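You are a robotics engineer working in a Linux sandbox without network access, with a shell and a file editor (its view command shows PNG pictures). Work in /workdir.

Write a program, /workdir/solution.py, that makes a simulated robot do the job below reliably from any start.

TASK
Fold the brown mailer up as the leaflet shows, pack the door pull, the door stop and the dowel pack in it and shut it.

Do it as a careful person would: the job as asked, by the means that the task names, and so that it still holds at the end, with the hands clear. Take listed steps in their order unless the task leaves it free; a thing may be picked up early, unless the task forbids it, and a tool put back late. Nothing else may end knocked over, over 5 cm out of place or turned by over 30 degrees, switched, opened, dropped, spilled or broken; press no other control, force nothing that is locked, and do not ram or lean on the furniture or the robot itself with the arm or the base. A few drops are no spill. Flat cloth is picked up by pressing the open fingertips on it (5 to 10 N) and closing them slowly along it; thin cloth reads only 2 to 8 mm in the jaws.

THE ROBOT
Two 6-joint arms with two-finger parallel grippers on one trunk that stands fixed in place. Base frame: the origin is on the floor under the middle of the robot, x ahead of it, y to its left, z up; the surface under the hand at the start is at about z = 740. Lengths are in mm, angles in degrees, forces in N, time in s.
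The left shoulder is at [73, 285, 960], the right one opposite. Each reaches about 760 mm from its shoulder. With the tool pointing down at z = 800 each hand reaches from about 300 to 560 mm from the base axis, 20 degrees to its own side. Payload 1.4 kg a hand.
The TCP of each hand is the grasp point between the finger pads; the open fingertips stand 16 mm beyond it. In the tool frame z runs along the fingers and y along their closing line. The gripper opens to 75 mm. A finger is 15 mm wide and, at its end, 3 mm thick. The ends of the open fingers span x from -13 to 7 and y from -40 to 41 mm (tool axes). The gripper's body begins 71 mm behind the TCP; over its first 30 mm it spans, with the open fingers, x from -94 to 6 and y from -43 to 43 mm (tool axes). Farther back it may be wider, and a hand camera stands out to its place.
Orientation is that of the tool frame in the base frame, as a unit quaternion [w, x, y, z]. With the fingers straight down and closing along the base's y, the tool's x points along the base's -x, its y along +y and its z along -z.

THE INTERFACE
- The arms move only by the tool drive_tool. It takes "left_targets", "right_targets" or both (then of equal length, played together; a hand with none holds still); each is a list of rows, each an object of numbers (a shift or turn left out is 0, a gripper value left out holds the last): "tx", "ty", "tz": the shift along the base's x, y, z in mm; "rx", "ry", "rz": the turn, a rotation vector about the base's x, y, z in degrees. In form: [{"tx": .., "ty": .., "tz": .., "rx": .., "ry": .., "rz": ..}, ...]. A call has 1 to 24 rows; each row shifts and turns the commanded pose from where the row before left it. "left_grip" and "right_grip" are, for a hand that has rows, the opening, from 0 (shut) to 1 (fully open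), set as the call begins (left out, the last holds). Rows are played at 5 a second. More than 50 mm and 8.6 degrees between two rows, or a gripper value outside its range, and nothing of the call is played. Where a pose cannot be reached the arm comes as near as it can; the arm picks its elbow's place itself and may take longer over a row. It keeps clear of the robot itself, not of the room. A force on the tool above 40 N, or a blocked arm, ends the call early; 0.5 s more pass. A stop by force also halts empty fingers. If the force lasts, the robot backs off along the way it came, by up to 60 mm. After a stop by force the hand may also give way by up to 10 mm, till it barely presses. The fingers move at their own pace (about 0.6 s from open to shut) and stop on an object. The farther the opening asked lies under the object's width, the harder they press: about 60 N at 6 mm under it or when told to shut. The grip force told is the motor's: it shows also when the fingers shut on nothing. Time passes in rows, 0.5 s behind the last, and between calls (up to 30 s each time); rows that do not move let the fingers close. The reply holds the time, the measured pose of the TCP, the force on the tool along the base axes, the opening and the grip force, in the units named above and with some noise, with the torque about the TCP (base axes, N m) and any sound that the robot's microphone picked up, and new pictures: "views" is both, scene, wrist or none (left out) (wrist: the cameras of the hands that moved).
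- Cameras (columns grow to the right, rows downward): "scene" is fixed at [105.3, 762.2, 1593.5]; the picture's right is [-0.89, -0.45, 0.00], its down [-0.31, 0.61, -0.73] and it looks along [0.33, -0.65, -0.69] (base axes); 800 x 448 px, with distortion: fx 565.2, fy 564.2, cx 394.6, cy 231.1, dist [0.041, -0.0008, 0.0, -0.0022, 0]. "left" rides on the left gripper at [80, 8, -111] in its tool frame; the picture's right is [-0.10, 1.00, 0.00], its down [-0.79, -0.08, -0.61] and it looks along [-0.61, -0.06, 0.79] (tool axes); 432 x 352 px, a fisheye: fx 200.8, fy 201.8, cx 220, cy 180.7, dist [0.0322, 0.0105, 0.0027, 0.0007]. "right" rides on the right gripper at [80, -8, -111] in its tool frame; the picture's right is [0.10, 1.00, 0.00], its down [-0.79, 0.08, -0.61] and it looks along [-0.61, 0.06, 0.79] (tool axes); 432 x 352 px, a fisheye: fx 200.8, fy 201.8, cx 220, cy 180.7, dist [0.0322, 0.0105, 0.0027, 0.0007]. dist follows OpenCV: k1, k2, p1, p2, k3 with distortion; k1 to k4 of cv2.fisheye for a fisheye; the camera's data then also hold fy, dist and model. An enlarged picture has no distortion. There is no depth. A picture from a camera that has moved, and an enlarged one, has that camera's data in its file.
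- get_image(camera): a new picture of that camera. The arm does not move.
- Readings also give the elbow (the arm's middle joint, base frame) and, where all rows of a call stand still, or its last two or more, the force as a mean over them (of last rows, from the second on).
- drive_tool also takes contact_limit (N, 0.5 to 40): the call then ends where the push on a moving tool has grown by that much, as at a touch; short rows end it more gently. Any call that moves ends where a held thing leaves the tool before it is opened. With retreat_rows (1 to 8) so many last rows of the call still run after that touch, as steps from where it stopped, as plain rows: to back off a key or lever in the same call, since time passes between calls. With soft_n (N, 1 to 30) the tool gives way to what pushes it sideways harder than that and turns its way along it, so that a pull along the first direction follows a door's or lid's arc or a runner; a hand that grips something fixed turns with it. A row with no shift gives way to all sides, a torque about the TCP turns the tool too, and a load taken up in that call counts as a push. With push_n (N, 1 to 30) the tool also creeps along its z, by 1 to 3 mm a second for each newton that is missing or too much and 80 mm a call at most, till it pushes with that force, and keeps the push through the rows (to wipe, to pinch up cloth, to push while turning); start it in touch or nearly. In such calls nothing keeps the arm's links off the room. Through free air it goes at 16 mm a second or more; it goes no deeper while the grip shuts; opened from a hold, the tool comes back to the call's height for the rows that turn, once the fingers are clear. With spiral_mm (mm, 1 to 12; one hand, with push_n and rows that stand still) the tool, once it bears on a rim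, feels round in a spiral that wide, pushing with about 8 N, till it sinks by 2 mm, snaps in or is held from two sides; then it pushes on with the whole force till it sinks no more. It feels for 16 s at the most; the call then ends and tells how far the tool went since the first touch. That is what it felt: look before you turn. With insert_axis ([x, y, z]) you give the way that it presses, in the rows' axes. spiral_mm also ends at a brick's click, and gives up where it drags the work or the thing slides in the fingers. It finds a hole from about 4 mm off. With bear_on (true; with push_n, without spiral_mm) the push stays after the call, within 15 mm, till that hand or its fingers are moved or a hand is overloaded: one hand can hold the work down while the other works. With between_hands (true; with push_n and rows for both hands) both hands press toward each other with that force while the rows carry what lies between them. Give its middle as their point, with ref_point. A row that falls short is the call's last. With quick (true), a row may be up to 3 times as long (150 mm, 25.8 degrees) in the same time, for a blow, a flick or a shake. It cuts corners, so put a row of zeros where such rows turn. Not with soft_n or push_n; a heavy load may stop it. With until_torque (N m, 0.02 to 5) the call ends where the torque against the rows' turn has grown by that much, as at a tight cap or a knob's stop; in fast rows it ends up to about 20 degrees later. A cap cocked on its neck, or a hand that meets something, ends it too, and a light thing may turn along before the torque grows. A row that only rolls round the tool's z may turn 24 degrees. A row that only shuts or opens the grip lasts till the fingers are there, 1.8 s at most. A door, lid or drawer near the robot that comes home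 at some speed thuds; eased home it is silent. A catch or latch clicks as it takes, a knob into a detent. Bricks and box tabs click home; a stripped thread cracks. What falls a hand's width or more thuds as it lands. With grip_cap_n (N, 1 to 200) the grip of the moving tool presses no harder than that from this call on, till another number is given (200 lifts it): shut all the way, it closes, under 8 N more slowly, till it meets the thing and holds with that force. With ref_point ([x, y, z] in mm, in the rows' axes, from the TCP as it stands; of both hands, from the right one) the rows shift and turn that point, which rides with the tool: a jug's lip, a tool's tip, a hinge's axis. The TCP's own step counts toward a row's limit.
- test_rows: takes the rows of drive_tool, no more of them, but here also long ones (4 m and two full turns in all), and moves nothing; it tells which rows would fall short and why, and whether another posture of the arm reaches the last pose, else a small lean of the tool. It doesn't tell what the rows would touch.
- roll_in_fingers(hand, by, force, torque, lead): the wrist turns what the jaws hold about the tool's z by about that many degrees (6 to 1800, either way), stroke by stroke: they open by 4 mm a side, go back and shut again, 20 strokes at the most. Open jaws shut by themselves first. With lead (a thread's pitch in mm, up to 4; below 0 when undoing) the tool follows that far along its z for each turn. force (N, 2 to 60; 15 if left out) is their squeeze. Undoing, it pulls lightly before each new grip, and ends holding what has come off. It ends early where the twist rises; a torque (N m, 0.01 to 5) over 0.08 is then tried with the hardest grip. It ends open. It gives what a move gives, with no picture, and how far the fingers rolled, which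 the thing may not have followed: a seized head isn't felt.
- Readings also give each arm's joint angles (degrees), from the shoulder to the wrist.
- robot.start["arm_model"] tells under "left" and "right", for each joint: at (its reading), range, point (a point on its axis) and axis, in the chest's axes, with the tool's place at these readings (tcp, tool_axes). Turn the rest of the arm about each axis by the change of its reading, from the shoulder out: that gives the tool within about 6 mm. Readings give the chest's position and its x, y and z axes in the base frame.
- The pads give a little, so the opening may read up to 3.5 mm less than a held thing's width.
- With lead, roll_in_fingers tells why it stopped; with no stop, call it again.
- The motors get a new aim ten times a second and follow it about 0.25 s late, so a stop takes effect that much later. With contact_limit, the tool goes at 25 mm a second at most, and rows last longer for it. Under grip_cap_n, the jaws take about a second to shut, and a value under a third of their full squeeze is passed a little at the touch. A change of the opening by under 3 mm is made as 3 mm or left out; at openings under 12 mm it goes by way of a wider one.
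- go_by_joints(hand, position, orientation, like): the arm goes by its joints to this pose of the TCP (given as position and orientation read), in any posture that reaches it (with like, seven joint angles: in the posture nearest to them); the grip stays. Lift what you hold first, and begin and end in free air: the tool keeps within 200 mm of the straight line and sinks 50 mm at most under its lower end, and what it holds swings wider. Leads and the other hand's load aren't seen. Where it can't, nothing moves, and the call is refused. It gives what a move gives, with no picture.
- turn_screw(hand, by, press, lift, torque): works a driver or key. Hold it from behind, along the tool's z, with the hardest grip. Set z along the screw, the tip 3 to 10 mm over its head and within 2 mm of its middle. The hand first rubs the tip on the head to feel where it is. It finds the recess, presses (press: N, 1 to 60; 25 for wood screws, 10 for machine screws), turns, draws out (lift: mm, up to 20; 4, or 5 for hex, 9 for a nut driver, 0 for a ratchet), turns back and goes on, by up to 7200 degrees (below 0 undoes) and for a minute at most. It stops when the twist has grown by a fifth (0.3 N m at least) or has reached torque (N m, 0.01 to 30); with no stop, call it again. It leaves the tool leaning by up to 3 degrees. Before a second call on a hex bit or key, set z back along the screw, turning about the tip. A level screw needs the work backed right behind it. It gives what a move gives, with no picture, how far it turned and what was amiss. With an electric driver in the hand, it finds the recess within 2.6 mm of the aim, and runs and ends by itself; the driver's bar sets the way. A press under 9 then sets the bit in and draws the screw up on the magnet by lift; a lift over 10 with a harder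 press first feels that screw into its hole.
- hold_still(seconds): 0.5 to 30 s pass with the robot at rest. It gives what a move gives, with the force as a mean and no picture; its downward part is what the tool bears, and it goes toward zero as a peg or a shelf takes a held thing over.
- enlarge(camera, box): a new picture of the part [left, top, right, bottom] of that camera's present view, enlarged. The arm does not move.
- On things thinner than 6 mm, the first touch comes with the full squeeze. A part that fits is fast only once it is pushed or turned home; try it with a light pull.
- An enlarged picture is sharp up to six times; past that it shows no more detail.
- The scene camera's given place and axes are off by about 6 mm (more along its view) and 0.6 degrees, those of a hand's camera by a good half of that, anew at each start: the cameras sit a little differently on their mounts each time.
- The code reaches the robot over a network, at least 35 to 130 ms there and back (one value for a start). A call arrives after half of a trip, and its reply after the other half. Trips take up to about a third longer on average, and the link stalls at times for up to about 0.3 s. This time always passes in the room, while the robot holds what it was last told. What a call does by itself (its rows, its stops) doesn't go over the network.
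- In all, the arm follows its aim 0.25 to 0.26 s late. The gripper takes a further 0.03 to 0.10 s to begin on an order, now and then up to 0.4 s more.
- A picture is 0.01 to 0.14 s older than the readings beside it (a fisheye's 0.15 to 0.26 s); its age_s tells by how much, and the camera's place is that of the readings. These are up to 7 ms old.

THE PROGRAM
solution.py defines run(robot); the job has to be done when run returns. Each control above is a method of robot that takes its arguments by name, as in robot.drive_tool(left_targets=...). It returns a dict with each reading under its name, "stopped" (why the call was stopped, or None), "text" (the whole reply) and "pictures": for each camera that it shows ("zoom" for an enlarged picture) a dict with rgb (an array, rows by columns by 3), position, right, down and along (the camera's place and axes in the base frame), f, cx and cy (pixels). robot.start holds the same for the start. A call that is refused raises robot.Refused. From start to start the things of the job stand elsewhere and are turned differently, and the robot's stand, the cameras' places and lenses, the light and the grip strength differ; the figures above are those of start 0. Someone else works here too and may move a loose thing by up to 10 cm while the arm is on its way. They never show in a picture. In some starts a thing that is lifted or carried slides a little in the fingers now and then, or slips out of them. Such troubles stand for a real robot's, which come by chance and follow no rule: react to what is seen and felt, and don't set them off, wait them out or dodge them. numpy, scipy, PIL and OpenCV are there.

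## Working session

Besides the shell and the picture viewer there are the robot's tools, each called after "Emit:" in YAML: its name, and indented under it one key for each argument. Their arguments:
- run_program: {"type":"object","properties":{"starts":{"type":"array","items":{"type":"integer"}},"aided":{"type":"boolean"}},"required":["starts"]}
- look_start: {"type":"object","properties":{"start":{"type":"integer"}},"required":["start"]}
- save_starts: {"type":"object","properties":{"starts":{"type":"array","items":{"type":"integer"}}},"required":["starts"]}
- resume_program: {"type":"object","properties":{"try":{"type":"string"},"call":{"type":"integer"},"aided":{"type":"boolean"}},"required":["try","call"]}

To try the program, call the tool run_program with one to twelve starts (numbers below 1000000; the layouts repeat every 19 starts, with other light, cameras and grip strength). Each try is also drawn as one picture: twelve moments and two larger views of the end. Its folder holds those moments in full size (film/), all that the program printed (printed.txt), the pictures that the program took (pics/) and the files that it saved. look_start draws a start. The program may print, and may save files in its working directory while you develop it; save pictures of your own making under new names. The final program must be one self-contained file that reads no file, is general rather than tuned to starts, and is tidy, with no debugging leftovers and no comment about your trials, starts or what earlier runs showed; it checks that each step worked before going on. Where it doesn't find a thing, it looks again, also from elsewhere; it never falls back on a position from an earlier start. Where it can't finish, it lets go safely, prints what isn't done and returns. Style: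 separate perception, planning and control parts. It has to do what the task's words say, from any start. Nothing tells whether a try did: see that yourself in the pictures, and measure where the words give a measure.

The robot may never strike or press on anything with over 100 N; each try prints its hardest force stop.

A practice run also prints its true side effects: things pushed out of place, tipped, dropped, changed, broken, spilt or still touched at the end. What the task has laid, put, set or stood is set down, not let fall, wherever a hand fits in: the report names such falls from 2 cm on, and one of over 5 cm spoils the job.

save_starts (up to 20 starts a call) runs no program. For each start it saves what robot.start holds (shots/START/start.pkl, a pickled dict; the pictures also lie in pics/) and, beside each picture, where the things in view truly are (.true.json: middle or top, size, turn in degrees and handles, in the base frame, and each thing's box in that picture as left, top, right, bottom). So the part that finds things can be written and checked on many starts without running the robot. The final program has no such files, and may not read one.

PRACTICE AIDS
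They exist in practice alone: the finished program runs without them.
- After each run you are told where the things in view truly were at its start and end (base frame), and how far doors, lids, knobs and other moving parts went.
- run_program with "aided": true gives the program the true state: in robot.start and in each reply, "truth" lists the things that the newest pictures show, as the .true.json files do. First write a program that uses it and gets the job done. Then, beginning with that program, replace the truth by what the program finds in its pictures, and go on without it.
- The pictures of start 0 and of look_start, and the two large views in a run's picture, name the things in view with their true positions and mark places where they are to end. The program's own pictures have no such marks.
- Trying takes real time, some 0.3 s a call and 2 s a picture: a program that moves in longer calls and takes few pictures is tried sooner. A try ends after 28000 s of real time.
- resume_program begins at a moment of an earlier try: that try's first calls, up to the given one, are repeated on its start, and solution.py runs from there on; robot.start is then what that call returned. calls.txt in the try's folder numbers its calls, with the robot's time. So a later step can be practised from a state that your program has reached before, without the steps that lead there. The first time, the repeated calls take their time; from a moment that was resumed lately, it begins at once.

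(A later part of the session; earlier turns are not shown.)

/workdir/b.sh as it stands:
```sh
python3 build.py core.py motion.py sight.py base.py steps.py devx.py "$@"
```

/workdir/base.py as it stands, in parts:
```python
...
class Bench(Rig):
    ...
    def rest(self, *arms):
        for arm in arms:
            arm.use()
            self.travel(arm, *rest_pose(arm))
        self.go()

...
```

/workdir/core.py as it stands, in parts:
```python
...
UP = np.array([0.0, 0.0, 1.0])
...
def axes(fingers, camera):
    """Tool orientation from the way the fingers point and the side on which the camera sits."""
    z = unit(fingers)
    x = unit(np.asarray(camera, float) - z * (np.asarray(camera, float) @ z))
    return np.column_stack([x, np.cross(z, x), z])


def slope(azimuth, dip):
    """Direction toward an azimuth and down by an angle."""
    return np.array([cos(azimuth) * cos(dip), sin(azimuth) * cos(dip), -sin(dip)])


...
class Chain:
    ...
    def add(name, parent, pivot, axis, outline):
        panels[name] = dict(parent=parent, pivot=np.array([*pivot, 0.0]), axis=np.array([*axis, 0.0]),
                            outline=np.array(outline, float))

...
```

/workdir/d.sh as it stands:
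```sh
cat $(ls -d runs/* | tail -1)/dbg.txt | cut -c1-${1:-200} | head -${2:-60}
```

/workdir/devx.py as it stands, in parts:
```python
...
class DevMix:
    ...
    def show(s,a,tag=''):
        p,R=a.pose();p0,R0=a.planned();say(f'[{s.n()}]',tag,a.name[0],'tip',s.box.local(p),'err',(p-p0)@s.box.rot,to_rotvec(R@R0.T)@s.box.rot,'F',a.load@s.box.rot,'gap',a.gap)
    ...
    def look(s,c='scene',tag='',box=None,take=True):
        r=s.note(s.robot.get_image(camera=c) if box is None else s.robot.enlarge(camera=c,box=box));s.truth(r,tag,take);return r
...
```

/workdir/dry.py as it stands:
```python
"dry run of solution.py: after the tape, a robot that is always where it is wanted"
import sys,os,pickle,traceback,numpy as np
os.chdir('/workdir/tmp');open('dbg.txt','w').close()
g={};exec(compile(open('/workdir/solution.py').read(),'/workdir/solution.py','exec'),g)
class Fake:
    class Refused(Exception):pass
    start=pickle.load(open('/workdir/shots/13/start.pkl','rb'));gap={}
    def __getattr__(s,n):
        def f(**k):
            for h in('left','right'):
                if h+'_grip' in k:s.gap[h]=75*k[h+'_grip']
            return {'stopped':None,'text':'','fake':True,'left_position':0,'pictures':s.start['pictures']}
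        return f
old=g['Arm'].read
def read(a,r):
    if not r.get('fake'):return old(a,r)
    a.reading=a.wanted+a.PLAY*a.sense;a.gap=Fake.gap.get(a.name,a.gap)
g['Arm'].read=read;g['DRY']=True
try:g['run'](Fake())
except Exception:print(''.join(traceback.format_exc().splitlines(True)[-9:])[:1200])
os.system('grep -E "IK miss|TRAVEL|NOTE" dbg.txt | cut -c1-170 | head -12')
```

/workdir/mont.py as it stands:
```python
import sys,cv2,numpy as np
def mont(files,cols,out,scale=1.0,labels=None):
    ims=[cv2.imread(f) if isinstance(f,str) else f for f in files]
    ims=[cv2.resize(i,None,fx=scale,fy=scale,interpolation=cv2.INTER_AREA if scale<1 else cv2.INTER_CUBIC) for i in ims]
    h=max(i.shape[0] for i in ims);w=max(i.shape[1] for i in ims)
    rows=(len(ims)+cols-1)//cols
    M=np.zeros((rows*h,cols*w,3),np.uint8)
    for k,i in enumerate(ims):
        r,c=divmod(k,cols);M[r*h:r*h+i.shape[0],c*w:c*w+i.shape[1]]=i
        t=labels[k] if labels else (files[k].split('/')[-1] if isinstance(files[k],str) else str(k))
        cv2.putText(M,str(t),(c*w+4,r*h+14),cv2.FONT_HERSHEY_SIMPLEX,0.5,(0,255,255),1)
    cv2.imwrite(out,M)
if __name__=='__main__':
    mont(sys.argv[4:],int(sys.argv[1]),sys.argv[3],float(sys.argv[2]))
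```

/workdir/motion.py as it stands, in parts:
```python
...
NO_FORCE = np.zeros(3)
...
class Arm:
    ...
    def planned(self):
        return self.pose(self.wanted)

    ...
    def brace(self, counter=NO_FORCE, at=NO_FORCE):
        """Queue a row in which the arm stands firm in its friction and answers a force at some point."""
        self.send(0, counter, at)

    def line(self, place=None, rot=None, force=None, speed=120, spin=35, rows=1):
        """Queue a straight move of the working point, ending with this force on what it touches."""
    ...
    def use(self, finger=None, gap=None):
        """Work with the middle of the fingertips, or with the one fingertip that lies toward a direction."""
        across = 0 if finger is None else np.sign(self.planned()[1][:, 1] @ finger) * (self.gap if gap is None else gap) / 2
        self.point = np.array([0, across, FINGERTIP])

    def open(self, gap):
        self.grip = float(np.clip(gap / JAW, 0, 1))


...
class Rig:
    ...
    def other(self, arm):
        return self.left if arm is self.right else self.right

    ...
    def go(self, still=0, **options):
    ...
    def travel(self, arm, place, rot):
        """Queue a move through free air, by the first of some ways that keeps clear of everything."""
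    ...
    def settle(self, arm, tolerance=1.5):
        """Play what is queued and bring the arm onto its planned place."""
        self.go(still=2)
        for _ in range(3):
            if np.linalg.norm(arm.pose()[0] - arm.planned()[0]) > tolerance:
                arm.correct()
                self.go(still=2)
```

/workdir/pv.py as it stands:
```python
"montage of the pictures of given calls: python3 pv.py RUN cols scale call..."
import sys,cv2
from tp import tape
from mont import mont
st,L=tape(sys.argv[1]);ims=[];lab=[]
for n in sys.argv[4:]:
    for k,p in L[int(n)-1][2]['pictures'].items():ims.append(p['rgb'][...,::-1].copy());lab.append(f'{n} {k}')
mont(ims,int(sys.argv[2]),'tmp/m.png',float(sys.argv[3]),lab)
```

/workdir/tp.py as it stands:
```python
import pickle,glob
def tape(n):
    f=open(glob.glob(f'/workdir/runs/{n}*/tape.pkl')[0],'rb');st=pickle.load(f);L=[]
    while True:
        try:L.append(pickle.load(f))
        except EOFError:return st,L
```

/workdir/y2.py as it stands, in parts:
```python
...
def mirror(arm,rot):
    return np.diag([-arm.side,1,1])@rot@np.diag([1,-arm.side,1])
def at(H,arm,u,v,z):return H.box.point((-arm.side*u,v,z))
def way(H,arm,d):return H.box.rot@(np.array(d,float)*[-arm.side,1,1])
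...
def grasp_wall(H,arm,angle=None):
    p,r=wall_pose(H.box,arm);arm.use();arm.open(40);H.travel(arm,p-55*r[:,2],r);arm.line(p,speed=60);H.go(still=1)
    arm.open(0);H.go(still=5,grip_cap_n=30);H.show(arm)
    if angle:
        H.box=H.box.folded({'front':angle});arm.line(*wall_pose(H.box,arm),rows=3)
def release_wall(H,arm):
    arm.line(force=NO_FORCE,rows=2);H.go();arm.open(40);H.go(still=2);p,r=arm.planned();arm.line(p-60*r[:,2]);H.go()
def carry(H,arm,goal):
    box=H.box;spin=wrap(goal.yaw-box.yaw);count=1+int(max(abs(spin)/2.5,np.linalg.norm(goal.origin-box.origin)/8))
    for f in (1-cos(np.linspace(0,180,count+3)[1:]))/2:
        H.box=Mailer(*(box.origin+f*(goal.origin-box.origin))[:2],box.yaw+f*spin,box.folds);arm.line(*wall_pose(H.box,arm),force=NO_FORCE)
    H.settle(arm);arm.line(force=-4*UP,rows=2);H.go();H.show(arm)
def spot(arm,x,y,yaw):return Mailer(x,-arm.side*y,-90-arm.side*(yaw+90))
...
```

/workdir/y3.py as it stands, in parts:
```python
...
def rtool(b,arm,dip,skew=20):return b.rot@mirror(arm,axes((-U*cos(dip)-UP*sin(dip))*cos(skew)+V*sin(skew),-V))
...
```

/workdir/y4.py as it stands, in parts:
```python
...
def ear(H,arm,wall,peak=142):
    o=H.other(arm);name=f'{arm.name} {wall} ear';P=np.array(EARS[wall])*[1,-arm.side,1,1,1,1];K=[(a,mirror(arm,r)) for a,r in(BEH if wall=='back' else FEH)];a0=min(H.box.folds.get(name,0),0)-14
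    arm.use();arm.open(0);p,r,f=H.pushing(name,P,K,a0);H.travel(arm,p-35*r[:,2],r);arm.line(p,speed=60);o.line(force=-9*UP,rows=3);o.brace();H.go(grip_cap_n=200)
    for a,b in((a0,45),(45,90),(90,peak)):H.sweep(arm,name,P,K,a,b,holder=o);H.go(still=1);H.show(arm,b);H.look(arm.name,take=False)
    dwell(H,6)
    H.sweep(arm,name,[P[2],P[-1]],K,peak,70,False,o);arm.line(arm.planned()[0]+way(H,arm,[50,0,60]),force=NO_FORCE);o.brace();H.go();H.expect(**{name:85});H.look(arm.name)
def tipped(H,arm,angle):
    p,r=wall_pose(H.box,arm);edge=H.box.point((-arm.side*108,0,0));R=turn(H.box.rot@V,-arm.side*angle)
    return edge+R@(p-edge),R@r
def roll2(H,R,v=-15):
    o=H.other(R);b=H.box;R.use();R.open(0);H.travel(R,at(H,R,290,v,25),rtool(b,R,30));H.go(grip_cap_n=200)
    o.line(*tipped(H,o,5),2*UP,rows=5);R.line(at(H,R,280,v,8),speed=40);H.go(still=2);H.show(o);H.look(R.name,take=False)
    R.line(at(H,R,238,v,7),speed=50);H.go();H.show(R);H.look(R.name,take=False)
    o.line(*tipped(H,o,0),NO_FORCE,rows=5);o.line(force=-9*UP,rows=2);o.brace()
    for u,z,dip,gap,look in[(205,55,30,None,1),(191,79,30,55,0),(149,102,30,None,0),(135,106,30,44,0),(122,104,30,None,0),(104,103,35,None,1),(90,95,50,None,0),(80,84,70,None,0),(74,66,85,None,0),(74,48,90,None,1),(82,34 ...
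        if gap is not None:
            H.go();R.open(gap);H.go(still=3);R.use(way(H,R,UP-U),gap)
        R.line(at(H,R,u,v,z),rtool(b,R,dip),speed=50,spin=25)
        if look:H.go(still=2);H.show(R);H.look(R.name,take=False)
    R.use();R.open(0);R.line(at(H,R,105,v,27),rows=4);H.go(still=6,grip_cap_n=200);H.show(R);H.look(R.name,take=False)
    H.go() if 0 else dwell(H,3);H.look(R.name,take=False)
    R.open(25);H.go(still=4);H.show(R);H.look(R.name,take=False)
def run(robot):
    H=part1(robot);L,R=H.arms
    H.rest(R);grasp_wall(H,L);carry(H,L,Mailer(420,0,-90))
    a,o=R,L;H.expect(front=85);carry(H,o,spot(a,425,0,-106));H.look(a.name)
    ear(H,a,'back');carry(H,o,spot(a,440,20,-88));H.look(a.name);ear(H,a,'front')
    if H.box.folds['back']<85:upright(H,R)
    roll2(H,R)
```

```bash
cd /workdir && python3 - <<'E'
t=open('y4.py').read()
i=t.index("    for u,z,dip,gap,look in[(205,55");j=t.index("def run(robot):")
new='''    for u,z,dip,gap,look in[(205,55,30,None,1),(191,79,30,55,0),(149,102,30,None,0),(135,106,30,44,0),(122,104,30,None,0),(104,103,35,None,1)]:
        if gap is not None:
            H.go();R.open(gap);H.go(still=3);R.use(way(H,R,UP-U),gap)
        R.line(at(H,R,u,v,z),rtool(b,R,dip),speed=50,spin=25)
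        if look:H.go(still=2);H.show(R);H.look(R.name,take=False)
    for u,z,dip,fu,fz,look in[(90,95,50,-1,-1,0),(80,84,70,0,-2,0),(74,66,85,.5,-2.5,1),(72,48,95,1.5,-2,0),(76,30,102,2,-1.5,1),(84,16,107,2.5,-1,1)]:
        R.line(at(H,R,u,v,z),rtool(b,R,dip),way(H,R,(fu,0,fz)),speed=50,spin=25)
        if look:H.go(still=2);H.show(R);H.look(R.name,take=False)
    def st(tag):H.show(R,tag);H.look(R.name,take=False)
    R.use(way(H,R,-U),27);R.open(0);R.line(at(H,R,100,v,17),force=-2*UP,rows=4);H.go(still=6,grip_cap_n=10);st('cap10')
    R.open(0);H.go(still=6,grip_cap_n=20);st('cap20')
    R.open(0);H.go(still=6,grip_cap_n=4);st('cap4')
    R.line(force=-8*UP,rows=3);H.go(still=4);st('down')
    R.line(force=NO_FORCE,rows=3);R.open(44);H.go(still=4);st('open')
'''
open('y4.py','w').write(t[:i]+new+t[j:])
E
sh b.sh y1.py y2.py y3.py y4.py 067_start13:163 && python3 dry.py
```

```text
(no output)
```

Emit:
resume_program:
  try: "067_start13"
  call: 163
  aided: true

```text
start 13: the program ran to its end; ended at 438 s after 16 calls; force stops 0; side effects: fittings front is still touched; picture: runs/069_start13/film.png
truly, at the start (base frame, mm): brown mailer middle [391.0, -43.0, 741.0], turned -131.0 degrees; door pull middle [493.0, 400.0, 748.0], turned -93.0 degrees; brown mailer inside top [394.0, -46.0, 743.0], turned -131.0 degrees; door stop middle [296.0, -409.0, 748.0], turned -58.0 degrees; dowel pack middle [652.0, -384.0, 748.0], turned -60.0 degrees; brown mailer front wall middle [315.0, 23.0, 741.0], turned to 0.0 degrees (shut 90.0, open 0.0); brown mailer right front ear middle [228.0, -78.0, 741.0], turned to -0.0 degrees (shut 90.0, open 0.0); brown mailer right wall top middle [268.0, -182.0, 741.0], turned to 0.0 degrees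 (shut 90.0, open 0.0); brown mailer right outer wall middle [295.0, -152.0, 741.0], turned to 0.0 degrees (shut 90.0, open 0.0); brown mailer right inner wall middle [242.0, -211.0, 741.0], turned to 0.0 degrees (shut 90.0, open 0.0); brown mailer left front ear middle [405.0, 123.0, 741.0], turned to -0.0 degrees (shut 90.0, open 0.0); brown mailer right back ear middle [377.0, -209.0, 741.0], turned to 0.0 degrees (shut 90.0, open 0.0); brown mailer left outer wall middle [486.0, 66.0, 741.0], turned to 0.0 degrees (shut 90.0, open 0.0); brown mailer back wall middle [466.0, -109.0, 741.0], turned to -0.0 degrees (shut 90.0, open 0.0); brown mailer right lid wing middle [458.0, -268.0, 741.0], turned to 0.0 degrees (shut 90.0, open 0.0); brown mailer left wall top middle [513.0, 96.0, 741.0], turned to 0.0 degrees (shut 90.0, open 0.0)
truly, at the end (base frame, mm): brown mailer middle [442.0, 24.0, 742.0], turned -88.0 degrees; door pull middle [493.0, 400.0, 748.0], turned -93.0 degrees; brown mailer inside top [446.0, 24.0, 743.0], turned -88.0 degrees; door stop middle [296.0, -409.0, 748.0], turned -58.0 degrees; dowel pack middle [652.0, -384.0, 748.0], turned -60.0 degrees; brown mailer right front ear middle [408.0, -83.0, 779.0], turned to 89.6 degrees (shut 90.0, open 0.0); brown mailer right outer wall middle [446.0, -85.0, 778.0], turned to 89.7 degrees (shut 90.0, open 0.0); brown mailer right inner wall middle [446.0, -78.0, 780.0], turned to 103.2 degrees (shut 90.0, open 0.0); brown mailer right wall top middle [446.0, -81.0, 815.0], turned to 76.1 degrees (shut 90.0, open 0.0); brown mailer right back ear middle [482.0, -80.0, 778.0], turned to 89.6 degrees (shut 90.0, open 0.0); brown mailer front wall middle [374.0, 21.0, 778.0], turned to 84.8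 degrees (shut 90.0, open 0.0); brown mailer left front ear middle [369.0, 155.0, 777.0], turned to -0.7 degrees (shut 90.0, open 0.0); brown mailer left outer wall middle [436.0, 169.0, 742.0], turned to 0.5 degrees (shut 90.0, open 0.0); brown mailer right lid wing middle [515.0, -98.0, 877.0], turned to 0.1 degrees (shut 90.0, open 0.0); brown mailer back wall middle [507.0, 26.0, 778.0], turned to 87.9 degrees (shut 90.0, open 0.0); brown mailer left wall top middle [435.0, 208.0, 742.0], turned to 1.2 degrees (shut 90.0, open 0.0)
truly, parts that move: brown mailer front wall turns from 90 (shut) to 0 (open) degrees: 0 at the start, 0 to 85.2 on the way, 84.8 at the end; brown mailer right front ear turns from 90 (shut) to 0 (open) degrees: -0 at the start, -0 to 90.1 on the way, 89.6 at the end; brown mailer right wall top turns from 90 (shut) to 0 (open) degrees: 0 at the start, 0 to 94.9 on the way, 76.1 at the end; brown mailer right outer wall turns from 90 (shut) to 0 (open) degrees: 0 at the start, 0 to 90.3 on the way, 89.7 at the end; brown mailer right inner wall turns from 90 (shut) to 0 (open) degrees: 0 at the start, 0 to 110.1 on the way, 103.2 at the end; brown mailer left front ear turns from 90 (shut) to 0 (open) degrees: -0 at the start, -0.8 to -0 on the way, -0.7 at the end; brown mailer right back ear turns from 90 (shut) to 0 (open) degrees: 0 at the start, 0 to 90.3 on the way, 89.6 at the end; brown mailer left outer wall turns from 90 (shut) to 0 (open) degrees: 0 at the start, 0 to 0.5 on the way, 0.5 at the end
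```

```bash
cd /workdir && sh d.sh 200 60; python3 pv.py 069 3 1 $(grep TRUTH runs/069*/dbg.txt | tail -6 | sed 's/\[\([0-9]*\)\].*/\1/')
```

```text
--- live after call 163
[163]  TRUTH 441 22 z742 yaw -88.5 tilt 0 back=88 front=85 Lbe=-18 Lfe=-1 Ltop=1 Rbe=90 Rfe=90 Rinner=4 Router=90 Rtop=5
[164]  r tip [74.5 -8.  68.4] err [0.5 7.  2.4] [ 1.3  0.  -0.1] F [ 2.2 -2.3  2.9] gap 43.6
[165]  TRUTH 441 22 z742 yaw -88.5 tilt 0 back=88 front=85 Rbe=90 Rfe=90 Rinner=12 Router=90 Rtop=93
[166]  r tip [ 76.8 -13.8  28.7] err [ 0.8  1.2 -1.3] [ 0.1 -0.2 -0. ] F [ 1.1 -1.4  0.5] gap 43.7
[167]  TRUTH 440 22 z742 yaw -88.5 tilt 0 back=88 front=85 Ltop=1 Rbe=90 Rfe=90 Rinner=58 Router=90 Rtop=95
[168]  r tip [ 83.3 -14.1  18.6] err [-0.7  0.9  2.6] [0.2 0.1 0.1] F [ 0.5 -1.8  3.1] gap 43.7
[169]  TRUTH 440 22 z742 yaw -88.5 tilt 0 back=88 front=85 Ltop=1 Rbe=90 Rfe=90 Rinner=68 Router=90 Rtop=95
[170] cap10 r tip [ 89.8 -14.   21.4] err [-10.2   1.    4.4] [0.6 1.7 0.1] F [-2.6 -0.   3.1] gap 31.1
[171]  TRUTH 441 22 z741 yaw -88.5 tilt 0 back=88 front=85 Ltop=1 Rbe=90 Rfe=90 Rinner=92 Router=90 Rtop=77
[172] cap20 r tip [ 95.  -13.7  22.2] err [-5.   1.3  5.2] [ 0.7  1.2 -0.1] F [-1.  -0.3  4.9] gap 19.8
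[173]  TRUTH 441 22 z741 yaw -88.5 tilt 0 back=88 front=85 Ltop=1 Rbe=90 Rfe=90 Rinner=110 Router=90 Rtop=70
[174] cap4 r tip [ 95.  -13.7  22.1] err [-5.   1.3  5.1] [ 0.5  1.3 -0.3] F [-1.9 -1.2  3.2] gap 20.0
[175]  TRUTH 441 22 z741 yaw -88.5 tilt 0 back=88 front=85 Ltop=1 Rbe=90 Rfe=90 Rinner=109 Router=90 Rtop=71
[176] down r tip [ 94.8 -14.3  20.7] err [-5.2  0.7  3.7] [ 0.5  1.4 -0.1] F [-1.3  1.2  8. ] gap 20.0
[177]  TRUTH 441 22 z741 yaw -88.5 tilt 0 back=88 front=85 Ltop=1 Rbe=90 Rfe=90 Rinner=105 Router=90 Rtop=76
[178] open r tip [102.2 -19.3  14. ] err [ 2.2 -4.3 -3. ] [-0.2 -0.  -0.2] F [ 0.3 -1.  -0.5] gap 44.0
[179]  TRUTH 441 22 z742 yaw -88.5 tilt 0 back=88 front=85 Ltop=1 Rbe=90 Rfe=90 Rinner=103 Router=90 Rtop=76
```

View /workdir/tmp/m.png

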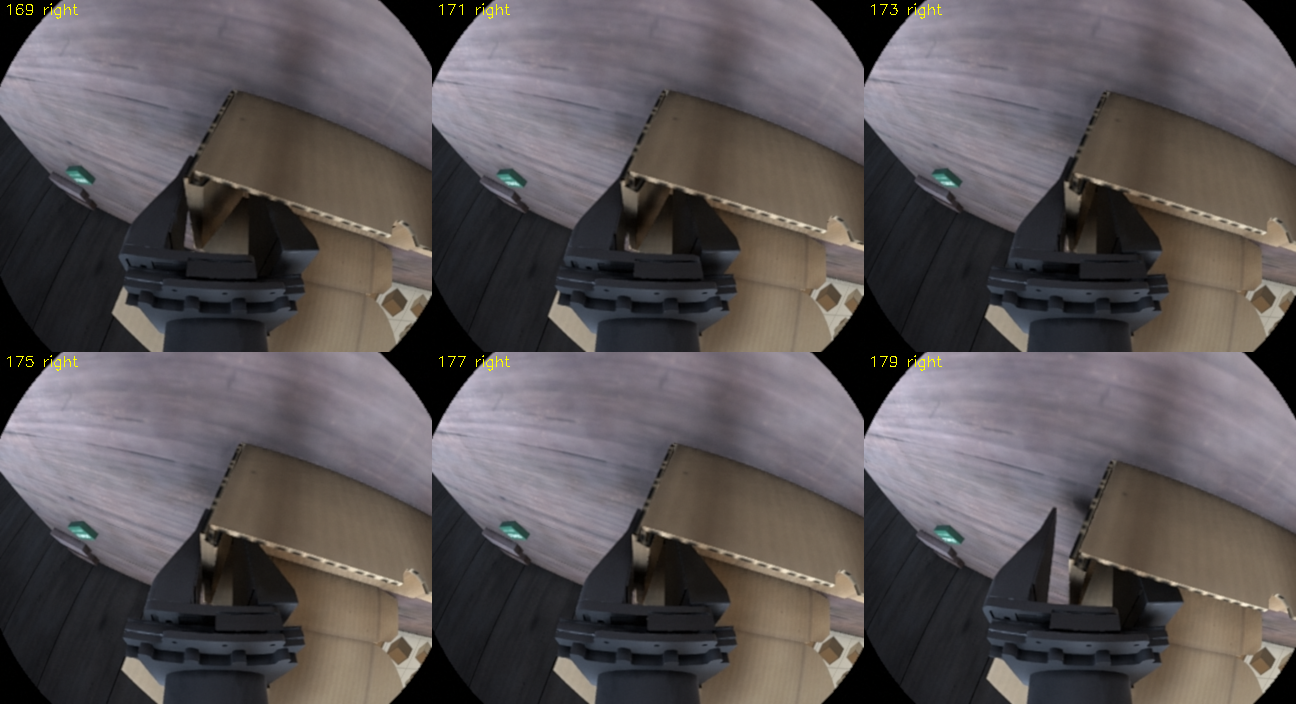

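```bash
cd /workdir && python3 - <<'E'
from tp import tape
st,L=tape('069')
for n in (172,176,178):
    print(n,L[n-1][2]['text'][:900]);print([k for k in L[n-1][2]])
E
```

```text
172 t: 431.0
left_position: [371.1, 81.1, 801.8]
left_orientation: [0.179, 0.704, 0.679, -0.109]
left_wrist_force: [0.3, -0.4, 8.3]
left_mean force: [0.22, 0.43, 7.55]
left_wrist_torque: [-0.16, -0.05, 0.1]
left_finger_gap: 2.4
left_gripper_force: 56.0
left_joint angles: [33.3, 25.1, 0.0, 117.3, 19.7, 73.4, -56.1]
left_elbow: [170.1, 227.0, 1198.9]
right_position: [424.6, -81.2, 784.8]
right_orientation: [0.18, -0.07, 0.971, -0.14]
right_wrist_force: [-0.3, 1.0, 4.9]
right_mean force: [-0.06, 2.26, 3.71]
right_wrist_torque: [0.61, -0.18, -0.09]
right_finger_gap: 19.8
right_gripper_force: 16.2
right_joint angles: [37.9, 44.9, 0.0, 88.7, 37.6, 114.9, 27.7]
right_elbow: [223.0, -173.0, 1147.0]
right joints allow a turn about the tool's z of: [90.0, -30.0]
chest position: [-0.2, -0.2, 959.8]
chest axes: [[1.0, 0.0, 0.0002], [0.0, 1.0, 0.0], [-0.0002, 0.0, 1.0]]
['stopped', 'text', 't', 'left_position', 'left_orientation', 'left_wrist_force', 'left_mean force', 'left_wrist_torque', 'left_finger_gap', 'left_gripper_force', 'left_joint angles', 'left_elbow', 'right_position', 'right_orientation', 'right_wrist_force', 'right_mean force', 'right_wrist_torque', 'right_finger_gap', 'right_gripper_force', 'right_joint angles', 'right_elbow', "right joints allow a turn about the tool's z of", 'chest position', 'chest axes', 'truth', 'pictures']
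176 t: 435.3
left_position: [371.1, 81.0, 801.8]
left_orientation: [0.179, 0.704, 0.679, -0.109]
left_wrist_force: [0.6, 0.1, 6.6]
left_mean force: [0.73, -0.06, 6.54]
left_wrist_torque: [-0.15, -0.06, 0.11]
left_finger_gap: 2.4
left_gripper_force: 55.4
left_joint angles: [33.3, 25.1, 0.0, 117.4, 19.7, 73.4, -56.1]
left_elbow: [170.1, 227.0, 1198.9]
right_position: [424.1, -81.0, 783.3]
right_orientation: [0.178, -0.07, 0.972, -0.138]
right_wrist_force: [1.2, 1.3, 8.0]
right_mean force: [0.96, 2.21, 8.55]
right_wrist_torque: [0.32, 0.1, -0.04]
right_finger_gap: 20.0
right_gripper_force: 7.2
right_joint angles: [37.9, 44.9, 0.0, 89.1, 37.2, 114.6, 27.7]
right_elbow: [223.0, -173.0, 1147.0]
right joints allow a turn about the tool's z of: [90.0, -30.0]
chest position: [-0.2, -0.2, 959.8]
chest axes: [[1.0, 0.0, 0.0002], [0.0, 1.0, 0.0], [-0.0002, 0.0, 1.0]]
['stopped', 'text', 't', 'left_position', 'left_orientation', 'left_wrist_force', 'left_mean force', 'left_wrist_torque', 'left_finger_gap', 'left_gripper_force', 'left_joint angles', 'left_elbow', 'right_position', 'right_orientation', 'right_wrist_force', 'right_mean force', 'right_wrist_torque', 'right_finger_gap', 'right_gripper_force', 'right_joint angles', 'right_elbow', "right joints allow a turn about the tool's z of", 'chest position', 'chest axes', 'truth', 'pictures']
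178 t: 437.4
left_position: [371.0, 81.1, 801.8]
left_orientation: [0.179, 0.704, 0.679, -0.109]
left_wrist_force: [0.4, 0.7, 7.5]
left_mean force: [0.34, 0.52, 7.98]
left_wrist_torque: [-0.16, -0.07, 0.08]
left_finger_gap: 2.4
left_gripper_force: 55.8
left_joint angles: [33.3, 25.1, 0.0, 117.4, 19.7, 73.4, -56.1]
left_elbow: [170.1, 227.0, 1198.9]
right_position: [419.7, -88.0, 776.8]
right_orientation: [0.172, -0.072, 0.971, -0.15]
right_wrist_force: [-1.0, -0.3, -0.5]
right_mean force: [-0.8, -0.29, -0.45]
right_wrist_torque: [0.07, 0.01, 0.01]
right_finger_gap: 44.0
right_gripper_force: 0.1
right_joint angles: [37.8, 45.4, 0.0, 90.0, 37.1, 115.4, 27.6]
right_elbow: [223.9, -172.0, 1144.8]
right joints allow a turn about the tool's z of: [90.0, -30.0]
chest position: [-0.1, -0.2, 959.8]
chest axes: [[1.0, 0.0, 0.0001], [0.0, 1.0, 0.0], [-0.0001, 0.0, 1.0]]
['stopped', 'text', 't', 'left_position', 'left_orientation', 'left_wrist_force', 'left_mean force', 'left_wrist_torque', 'left_finger_gap', 'left_gripper_force', 'left_joint angles', 'left_elbow', 'right_position', 'right_orientation', 'right_wrist_force', 'right_mean force', 'right_wrist_torque', 'right_finger_gap', 'right_gripper_force', 'right_joint angles', 'right_elbow', "right joints allow a turn about the tool's z of", 'chest position', 'chest axes', 'truth', 'pictures']
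```

```bash
cd /workdir && cat >> y4.py <<'E'
    press(H,R)
def press(H,R,v=-5):
    b=H.box;p,r=R.planned();R.line(p-95*r[:,2],speed=80);H.go();R.use();R.open(0)
    rot=b.rot@mirror(R,axes(slope(90,70),U));H.travel(R,at(H,R,103,v,100),rot);H.settle(R);H.show(R);H.look(R.name,take=False)
    R.line(at(H,R,103,v,76),speed=20);H.go()
    for F in(5,10,18,26,32):
        R.line(force=-F*UP,rows=3);H.go(still=4);H.show(R,F);H.look(R.name,take=False)
    R.line(force=NO_FORCE,rows=4);R.line(at(H,R,103,v,130));H.go(still=2);H.look(R.name,take=False)
E
sh b.sh y1.py y2.py y3.py y4.py 069_start13:179 && python3 dry.py
```

```text
   TRAVEL right lack 0.2 ends -14.8 -9.2
```

```bash
cd /workdir && cat opt2.py && cat g22.py
```

```text
"dev: hand-key optimiser with exact panel distances"
from opt import *
EDG={n:(p['outline'],np.roll(p['outline'],-1,0)-p['outline']) for n,p in PANELS.items()}
def pdist(P,fr,name):
    R,t=fr[name];L=(P-t)@R;a,d=EDG[name];X=L[:,None,:2]-a
    D=np.linalg.norm(X-np.clip((X*d).sum(-1)/(d*d).sum(-1),0,1)[...,None]*d,axis=-1).min(1)
    return np.hypot(np.where(inside(a,L[:,:2]),0,D),L[:,2])
def slack(a,q,F,gap,why=False):
    "F: dict(T=tree,fr=frames,names=exact panels,o=other spheres)"
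    a.gap=gap;P,r=a.spheres(q);p,R=a.pose(q);h=np.linalg.norm(P-p,axis=1);k=h>14;P,r,h=P[k],r[k],h[k];need=np.minimum(.2*h,15)
    D={'things':F['T'].query(P)[0]-r-1.5-need,'table':P[:,2]-TABLE-r-.6*need,'shelf':np.hypot(np.maximum(P[:,0]-162,0),np.maximum(P[:,2]-852,0))-r-15}
    for n in F['names']:D[n]=pdist(P,F['fr'],n)-r-1.5-need+(np.clip(38-h,0,20) if n==F['names'][0] and 'n' in F else 0)
    if F.get('o') is not None:D['arm']=(np.linalg.norm(P[:,None]-F['o'][0],axis=-1)-F['o'][1]).min(1)-r-35
    n=min(D,key=lambda n:D[n].min())
    return (D[n].min(),n,round(h[D[n].argmin()])) if why else D[n].min()
def frame(at,p,b,names,o=None,skip=()):
    return dict(at=at,p=p,rot=b.rot,fr=b.frames(),names=names,T=tree(b,list(names)+list(skip)),o=o)
def score2(a,frames,keys,gap=0,cap=10,verbose=False):
    S=[]
    for FF in frames:
        q=None
        for F in FF:
            R=F['rot']@blend(keys,F['at']);q,e=a.posture(F['p'],R) if q is None else a.chain.solve(F['p']-R@a.point,R,q,steps=12)
            c=slack(a,q,F,gap,True);S.append(min(c[0],margin(a,q)-10-e,cap,60*(R[:,2]@F['n']+.15) if 'n' in F else 99))
            if verbose:print('  ',round(F['at']),q,'slack',round(c[0]),*c[1:],'miss',round(e,1),'marg',round(margin(a,q)))
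    S=np.array(S);K=np.array(keys)[:,1:]
    return S.min()+.5*S.mean()-.01*np.abs(np.diff(K,axis=0)).sum()
def tune2(a,frames,keys,gap=0,n=200,step=16,seed=0,cap=10):
    g=np.random.default_rng(seed);K=np.array(keys,float);s=score2(a,frames,K,gap,cap)
    for i in range(n):
        N=K.copy();d=g.normal(size=(len(K),3))*step*(.15**(i/n))*[1,.6,1.5]
        N[:,1:]+=d*(g.random((len(K),1))<.5) if i%3 else d[0]
        t=score2(a,frames,N,gap,cap)
        if t>s:s,K=t,N
    return round(s,1),np.round(K).astype(int).tolist()
def wall_holder(b,s=1,u=55,lean=25):
    a=ARM['left' if s>0 else 'right'];p,fr=b.on('front',-s*u,-112);r=axes(fr[:,1]*cos(lean)+s*fr[:,0]*sin(lean),-s*fr[:,0]);a.gap=3;pt=a.point;a.point=np.array([0,0,16.]);q,e=a.posture(p,r);a.point=pt
    return a.spheres(q)
from opt2 import *
R=ARM['right']
b=Mailer(440,20,-88,{'front':86,'back':88,'right front ear':90,'right back ear':90,'left front ear':86,'left back ear':86,'right outer':90,'right top':90,'right inner':75})
for u,lean in((55,25),(70,35)):
  o=wall_holder(b,1,u,lean)
  for v,skew in((-15,20),(-15,10),(-25,15)):
    out=[]
    for dip in(90,110,120):
        r=b.rot@axes((-U*cos(dip)-UP*sin(dip))*cos(skew)+V*sin(skew),-V);R.gap=45;R.point=np.array([0,np.sign(r[:,1]@b.rot@-U)*22,16.]);q,e=R.posture(b.point((84,v,22)),r);P,s=R.spheres(q);F=b.frames()
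        out.append(f"dip{dip} arm {((np.linalg.norm(P[:,None]-o[0],axis=-1)-o[1]).min(1)-s).min():.0f} "+' '.join(f'{n} {(pdist(P,F,n)-s-1.5).min():.0f}' for n in('front','lid','right wing'))+f' m{margin(R,q):.0f}')
    print(u,lean,v,skew,' | '.join(out))
```

```bash
cd /workdir && python3 - <<'E'
t=open('y4.py').read()
t=t.replace("p,r=R.planned();R.line(p-95*r[:,2],speed=80);H.go();R.use();R.open(0)","R.use();R.line(at(H,R,105,v-25,105),rtool(b,R,85),speed=80);H.go();o=H.other(R);release_wall(H,o);H.rest(o);R.open(0)")
open('y4.py','w').write(t)
E
sh b.sh y1.py y2.py y3.py y4.py 069_start13:179 && python3 dry.py
```

```text
(no output)
```

Emit:
resume_program:
  try: "069_start13"
  call: 179
  aided: true

```text
start 13: the program ran to its end; ended at 477 s after 20 calls; force stops 0; side effects: none; picture: runs/070_start13/film.png
truly, at the start (base frame, mm): brown mailer middle [391.0, -43.0, 741.0], turned -131.0 degrees; door pull middle [493.0, 400.0, 748.0], turned -93.0 degrees; brown mailer inside top [394.0, -46.0, 743.0], turned -131.0 degrees; door stop middle [296.0, -409.0, 748.0], turned -58.0 degrees; dowel pack middle [652.0, -384.0, 748.0], turned -60.0 degrees; brown mailer front wall middle [315.0, 23.0, 741.0], turned to 0.0 degrees (shut 90.0, open 0.0); brown mailer right front ear middle [228.0, -78.0, 741.0], turned to -0.0 degrees (shut 90.0, open 0.0); brown mailer right wall top middle [268.0, -182.0, 741.0], turned to 0.0 degrees (shut 90.0, open 0.0); brown mailer right outer wall middle [295.0, -152.0, 741.0], turned to 0.0 degrees (shut 90.0, open 0.0); brown mailer right inner wall middle [242.0, -211.0, 741.0], turned to 0.0 degrees (shut 90.0, open 0.0); brown mailer left front ear middle [405.0, 123.0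, 741.0], turned to -0.0 degrees (shut 90.0, open 0.0); brown mailer right back ear middle [377.0, -209.0, 741.0], turned to 0.0 degrees (shut 90.0, open 0.0); brown mailer left outer wall middle [486.0, 66.0, 741.0], turned to 0.0 degrees (shut 90.0, open 0.0); brown mailer back wall middle [466.0, -109.0, 741.0], turned to -0.0 degrees (shut 90.0, open 0.0); brown mailer right lid wing middle [458.0, -268.0, 741.0], turned to 0.0 degrees (shut 90.0, open 0.0); brown mailer left wall top middle [513.0, 96.0, 741.0], turned to 0.0 degrees (shut 90.0, open 0.0)
truly, at the end (base frame, mm): brown mailer middle [442.0, 24.0, 741.0], turned -88.0 degrees; door pull middle [493.0, 400.0, 748.0], turned -93.0 degrees; brown mailer inside top [446.0, 24.0, 743.0], turned -88.0 degrees; door stop middle [296.0, -409.0, 748.0], turned -58.0 degrees; dowel pack middle [652.0, -384.0, 748.0], turned -60.0 degrees; brown mailer right wall top middle [446.0, -82.0, 814.0], turned to 90.8 degrees (shut 90.0, open 0.0); brown mailer right lid wing middle [515.0, -98.0, 877.0], turned to 0.1 degrees (shut 90.0, open 0.0); brown mailer right inner wall middle [446.0, -78.0, 778.0], turned to 88.7 degrees (shut 90.0, open 0.0); brown mailer right outer wall middle [446.0, -85.0, 778.0], turned to 89.6 degrees (shut 90.0, open 0.0); brown mailer right front ear middle [409.0, -83.0, 778.0], turned to 89.6 degrees (shut 90.0, open 0.0); brown mailer right back ear middle [482.0, -80.0, 778.0], turned to 89.6 degrees (shut 90.0, open 0.0); brown mailer lid middle [510.0, 26.0, 877.0], turned to 0.6 degrees (shut 90.0, open 0.0); brown mailer tuck flap middle [512.0, 26.0, 972.0], turned to 0.0 degrees (shut 90.0, open 0.0); brown mailer front wall middle [376.0, 21.0, 778.0], turned to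 87.8 degrees (shut 90.0, open 0.0); brown mailer back wall middle [507.0, 26.0, 778.0], turned to 88.0 degrees (shut 90.0, open 0.0); brown mailer left lid wing middle [505.0, 151.0, 877.0], turned to 0.0 degrees (shut 90.0, open 0.0)
truly, parts that move: brown mailer front wall turns from 90 (shut) to 0 (open) degrees: 0 at the start, 0 to 87.8 on the way, 87.8 at the end; brown mailer right front ear turns from 90 (shut) to 0 (open) degrees: -0 at the start, -0 to 90.1 on the way, 89.6 at the end; brown mailer right wall top turns from 90 (shut) to 0 (open) degrees: 0 at the start, 0 to 94.9 on the way, 90.8 at the end; brown mailer right outer wall turns from 90 (shut) to 0 (open) degrees: 0 at the start, 0 to 90.3 on the way, 89.6 at the end; brown mailer right inner wall turns from 90 (shut) to 0 (open) degrees: 0 at the start, 0 to 110.1 on the way, 88.7 at the end; brown mailer left front ear turns from 90 (shut) to 0 (open) degrees: -0 at the start, -0.8 to -0 on the way, -0.7 at the end; brown mailer right back ear turns from 90 (shut) to 0 (open) degrees: 0 at the start, 0 to 90.3 on the way, 89.6 at the end; brown mailer left outer wall turns from 90 (shut) to 0 (open) degrees: 0 at the start, 0 to 0.5 on the way, 0.3 at the end
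```

```bash
cd /workdir && sh d.sh 200 60; python3 - <<'E'
from tp import tape
st,L=tape('070')
keys=set()
for n,c in enumerate(L):
    if isinstance(c[2],dict):
        for l in c[2]['text'].split('\n'):
            k=l.split(':')[0][:40]
            if k not in keys: keys.add(k);print(n+1,l[:110]) if n>3 else None
E
python3 pv.py 070 2 1.5 $(grep TRUTH runs/070*/dbg.txt | tail -2 | sed 's/\[\([0-9]*\)\].*/\1/')
```

```text
--- live after call 179
[179]  TRUTH 441 22 z742 yaw -88.5 tilt 0 back=88 front=85 Ltop=1 Rbe=90 Rfe=90 Rinner=103 Router=90 Rtop=76
[185]  r tip [102.5  -5.   99. ] err [-0.5 -0.  -1. ] [-0.  -0.1  0.2] F [-0.5 -0.7  1.1] gap 0.0
[186]  TRUTH 441 22 z741 yaw -88.5 tilt 0 back=88 front=85 Rbe=90 Rfe=90 Rinner=103 Router=90 Rtop=76
   SOUND heard: click, click
[188] 5 r tip [101.9  -7.1  74.6] err [-1.1 -2.1 -1.4] [-0.1 -0.4  0.3] F [-0.4 -1.   8.5] gap 0.0
[189]  TRUTH 441 22 z741 yaw -88.5 tilt 0 back=88 front=88 Rbe=90 Rfe=90 Rinner=99 Router=90 Rtop=80
[190] 10 r tip [101.5  -7.8  73.6] err [-1.5 -2.8 -2.4] [-0.2 -0.5  0.5] F [-0.9 -0.9 11.7] gap 0.0
[191]  TRUTH 441 22 z741 yaw -88.5 tilt 0 back=88 front=88 Rbe=90 Rfe=90 Rinner=99 Router=90 Rtop=80
[192] 18 r tip [101.3  -9.5  71. ] err [-1.8 -4.5 -5. ] [-0.6 -0.4  0.6] F [ 0.6 -0.2 19.5] gap 0.0
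[193]  TRUTH 441 22 z741 yaw -88.5 tilt 0 back=88 front=88 Rbe=90 Rfe=90 Rinner=90 Router=90 Rtop=90
[194] 26 r tip [104.5 -13.5  64.2] err [  1.5  -8.5 -11.8] [-1.7 -1.2  0.6] F [-0.5 -0.7 25.2] gap 0.0
[195]  TRUTH 441 22 z742 yaw -88.5 tilt 0 back=88 front=88 Rbe=90 Rfe=90 Rinner=89 Router=90 Rtop=91
[196] 32 r tip [104.4 -14.   63.1] err [  1.4  -9.  -12.9] [-1.8 -1.2  0.7] F [-0.2  0.  31.3] gap 0.0
[197]  TRUTH 441 22 z742 yaw -88.5 tilt 0 back=88 front=88 Rbe=90 Rfe=90 Rinner=89 Router=90 Rtop=91
[199]  TRUTH 441 22 z741 yaw -88.5 tilt 0 back=88 front=88 Rbe=90 Rfe=90 Rinner=89 Router=90 Rtop=91
188 heard: click, click
```

View /workdir/tmp/m.png

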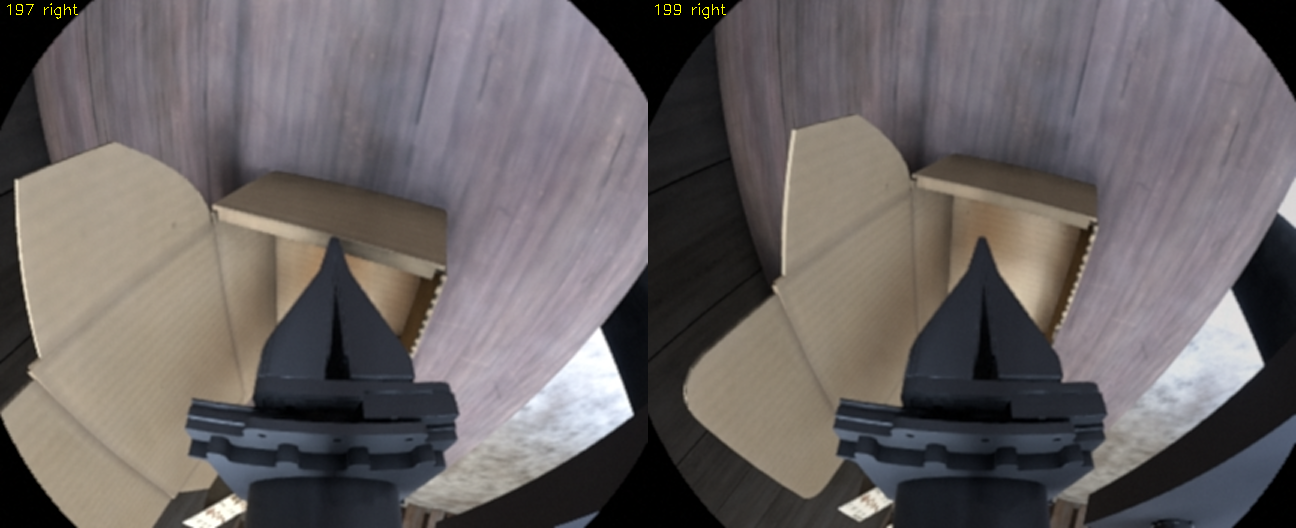

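```bash
cd /workdir; ls -ld --time-style=full-iso runs/069* runs/070*; cat opt.py; cat runs/070*/calls.txt | tail -3
```

```text
drwxr-xr-x 4 agent agent 4096 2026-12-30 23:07:33.700756055 +0000 runs/069_start13
drwxr-xr-x 4 agent agent 4096 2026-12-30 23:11:30.656766049 +0000 runs/070_start13
"dev: fast clearance + search helpers"
from motion import *
import pickle,functools
np.set_printoptions(precision=1,suppress=True,linewidth=200)
ST=pickle.load(open('/workdir/shots/17/start.pkl','rb'));ARM={h:Arm(h,ST) for h in('left','right')}
U,V=np.array([1.,0,0]),np.array([0,1.,0])
def tree(box,skip=()):
    return cKDTree(np.vstack([SURFACES[n]@r.T+s for n,(r,s) in box.frames().items() if n not in skip]))
def margin(a,q): return np.minimum(q-a.chain.range[:,0],a.chain.range[:,1]-q).min()
def room(a,q,T,gap=0,other=None,hmin=15):
    a.gap=gap;P,r=a.spheres(q);p,R=a.chain.pose(q);k=(16-(P-p)@R[:,2]>hmin)|(np.linalg.norm(P-p,axis=1)>100);P,r=P[k],r[k]
    d=[(t.query(P)[0]-r-1.5).min() for t in T]+[(P[:,2]-TABLE-r).min()+3,(np.hypot(np.maximum(P[:,0]-162,0),np.maximum(P[:,2]-852,0))-r).min()]
    if other is not None:d.append((np.linalg.norm(P[:,None]-other[0],axis=-1)-other[1]-r[:,None]).min()-25)
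    return min(d)
def hand(az,el,roll):
    "roll 0: camera low/behind, +90: camera to the right of the pointing direction"
    return leaning(az,90-el,roll)
def search(f,lo,hi,n=250,m=350,seed=0):
    g=np.random.default_rng(seed);lo,hi=np.array(lo,float),np.array(hi,float);X=[g.uniform(lo,hi) for _ in range(n)];S=sorted([(f(x),tuple(x)) for x in X])[::-1][:3];out=[]
    for s,x in S:
        x=np.array(x)
        for i in range(m//3):
            y=np.clip(x+g.normal(size=len(x))*(hi-lo)*.12*.98**i,lo,hi);t=f(y)
            if t>s:s,x=t,y
        out.append((round(s,1),x))
    return sorted(out,key=lambda o:-o[0])
def blend(keys,at):
    return Slerp([k[0] for k in keys],Rotation.from_matrix([hand(*k[1:]) for k in keys]))(np.clip(at,keys[0][0],keys[-1][0])).as_matrix()
def held(h,box,spot,o,gap=0):
    a=ARM[h];a.gap=gap;q,e=a.posture(box.point(spot),box.rot@hand(*o))
    if e>1:print('holder miss',e)
    return a.spheres(q)
def score(a,frames,keys,gap=0,cap=25,verbose=False):
    "frames: lists (per layout) of (at,place,box rot,[trees],other)"
    S=[]
    for F in frames:
        q=None
        for at,p,r,T,o,*n in F:
            R=r@blend(keys,at);q,e=a.posture(p,R) if q is None else a.chain.solve(p-R@a.point,R,q,steps=12)
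            c=room(a,q,T,gap,o,hmin=28);S.append(min(c,margin(a,q)*1.5-e,cap,*[100*(R[:,2]@m)+5-25*max(0,R[:,0]@-m*-1*0)-40*max(0,-R[:,0]@m) for m in n]))
            if verbose:print('  ',round(at),q,'room',round(c),'miss',round(e,1))
    S=np.array(S);K=np.array(keys)[:,1:]
    return S.min()+.3*S.mean()-.01*np.abs(np.diff(K,axis=0)).sum()
def tune(a,frames,keys,gap=0,n=250,step=14,seed=0,cap=25):
    g=np.random.default_rng(seed);K=np.array(keys,float);s=score(a,frames,K,gap,cap)
    for i in range(n):
        N=K.copy();d=g.normal(size=(len(K),3))*step*.992**i*[1,.6,1.3]
        N[:,1:]+=d*(g.random((len(K),1))<.5) if i%3 else d[0]
        t=score(a,frames,N,gap,cap)
        if t>s:s,K=t,N
    return round(s,1),np.round(K).astype(int).tolist()
197 474.3 s get_image
198 476.8 s drive_tool
199 476.9 s get_image
```

```bash
cd /workdir && cat > y5.py <<'E'
def roll3(H,R,v=-15):
    o=H.other(R);b=H.box;R.use();R.open(0);H.travel(R,at(H,R,290,v,25),rtool(b,R,30));H.go()
    def st(tag):H.show(R,tag);H.look(R.name,take=False)
    o.line(*tipped(H,o,5),2*UP,rows=5);R.line(at(H,R,280,v,8),speed=40);H.go(still=2);st('tipped')
    R.line(at(H,R,238,v,7),speed=50);H.go()
    o.line(*tipped(H,o,0),NO_FORCE,rows=5);o.line(force=-9*UP,rows=2);o.brace()
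    for u,z,dip,gap,fu,fz,look in[(205,55,30,None,0,0,0),(191,79,30,55,0,0,0),(149,102,30,None,-.5,.5,0),(135,106,30,44,-.6,.3,0),(122,104,30,None,-.8,0,0),(104,103,35,None,-1,0,1),(90,95,50,None,-1,-1,0),(80,84,70,None,0,-2,0),(74,66,85,None,.5,-2.5,0),(72,48,95,None,1.5,-2,0),(76,30,102,None,2,-1.5,0),(84,16,107,None,2.5,-1,1)]:
        if gap is not None:
            H.go();R.open(gap);H.go(still=3);R.use(way(H,R,UP-U),gap)
        R.line(at(H,R,u,v,z),rtool(b,R,dip),way(H,R,(fu,0,fz)),speed=50,spin=25)
        if look:H.go(still=2);st(u)
    R.use(way(H,R,-U),24);R.open(0);R.line(at(H,R,100,v,17),force=-2*UP,rows=4);H.go(still=7,grip_cap_n=20);st('cap20')
    R.line(force=-10*UP,rows=3);H.go(still=3);st('down')
    R.open(0);H.go(still=5,grip_cap_n=4);st('cap4')
    R.line(force=NO_FORCE,rows=3);R.open(44);H.go(still=3);st('open')
    R.use();R.line(at(H,R,105,v-15,105),rtool(b,R,85),speed=80);H.go();release_wall(H,o);H.rest(o);R.open(0);H.look(R.name)
    rot=b.rot@mirror(R,axes(slope(90,70),U));H.travel(R,at(H,R,104,-5,95),rot);H.settle(R)
    R.line(at(H,R,104,-5,76),speed=20);R.line(force=-17*UP,rows=5);H.go(still=3);st('pressed')
    R.line(force=NO_FORCE,rows=3);R.line(at(H,R,104,-15,130));H.go(still=1);H.look(R.name)
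_r4=run
def part5(robot):
    H=_r4(robot);L,R=H.arms
    H.look('right');a,o=L,R
    grasp_wall(H,o);carry(H,o,spot(a,425,0,-106));H.look(o.name)
    ear(H,a,'back');carry(H,o,spot(a,440,20,-88));H.look(a.name);ear(H,a,'front')
    roll3(H,L)
    return H
def run(robot):part5(robot)
E
python3 - <<'E'
t=open('/workdir/y4.py').read()
t=t.replace("    roll2(H,R)\n    press(H,R)\n","    roll2(H,R)\n    press(H,R)\n    return H\n")
open('/workdir/y4.py','w').write(t)
E
tail -12 y4.py | cut -c1-120; sh b.sh y1.py y2.py y3.py y4.py y5.py 070_start13:199 && python3 dry.py
```

```text
    ear(H,a,'back');carry(H,o,spot(a,440,20,-88));H.look(a.name);ear(H,a,'front')
    if H.box.folds['back']<85:upright(H,R)
    roll2(H,R)
    press(H,R)
    return H
def press(H,R,v=-5):
    b=H.box;R.use();R.line(at(H,R,105,v-25,105),rtool(b,R,85),speed=80);H.go();o=H.other(R);release_wall(H,o);H.rest(o);
    rot=b.rot@mirror(R,axes(slope(90,70),U));H.travel(R,at(H,R,103,v,100),rot);H.settle(R);H.show(R);H.look(R.name,take=
    R.line(at(H,R,103,v,76),speed=20);H.go()
    for F in(5,10,18,26,32):
        R.line(force=-F*UP,rows=3);H.go(still=4);H.show(R,F);H.look(R.name,take=False)
    R.line(force=NO_FORCE,rows=4);R.line(at(H,R,103,v,130));H.go(still=2);H.look(R.name,take=False)
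```

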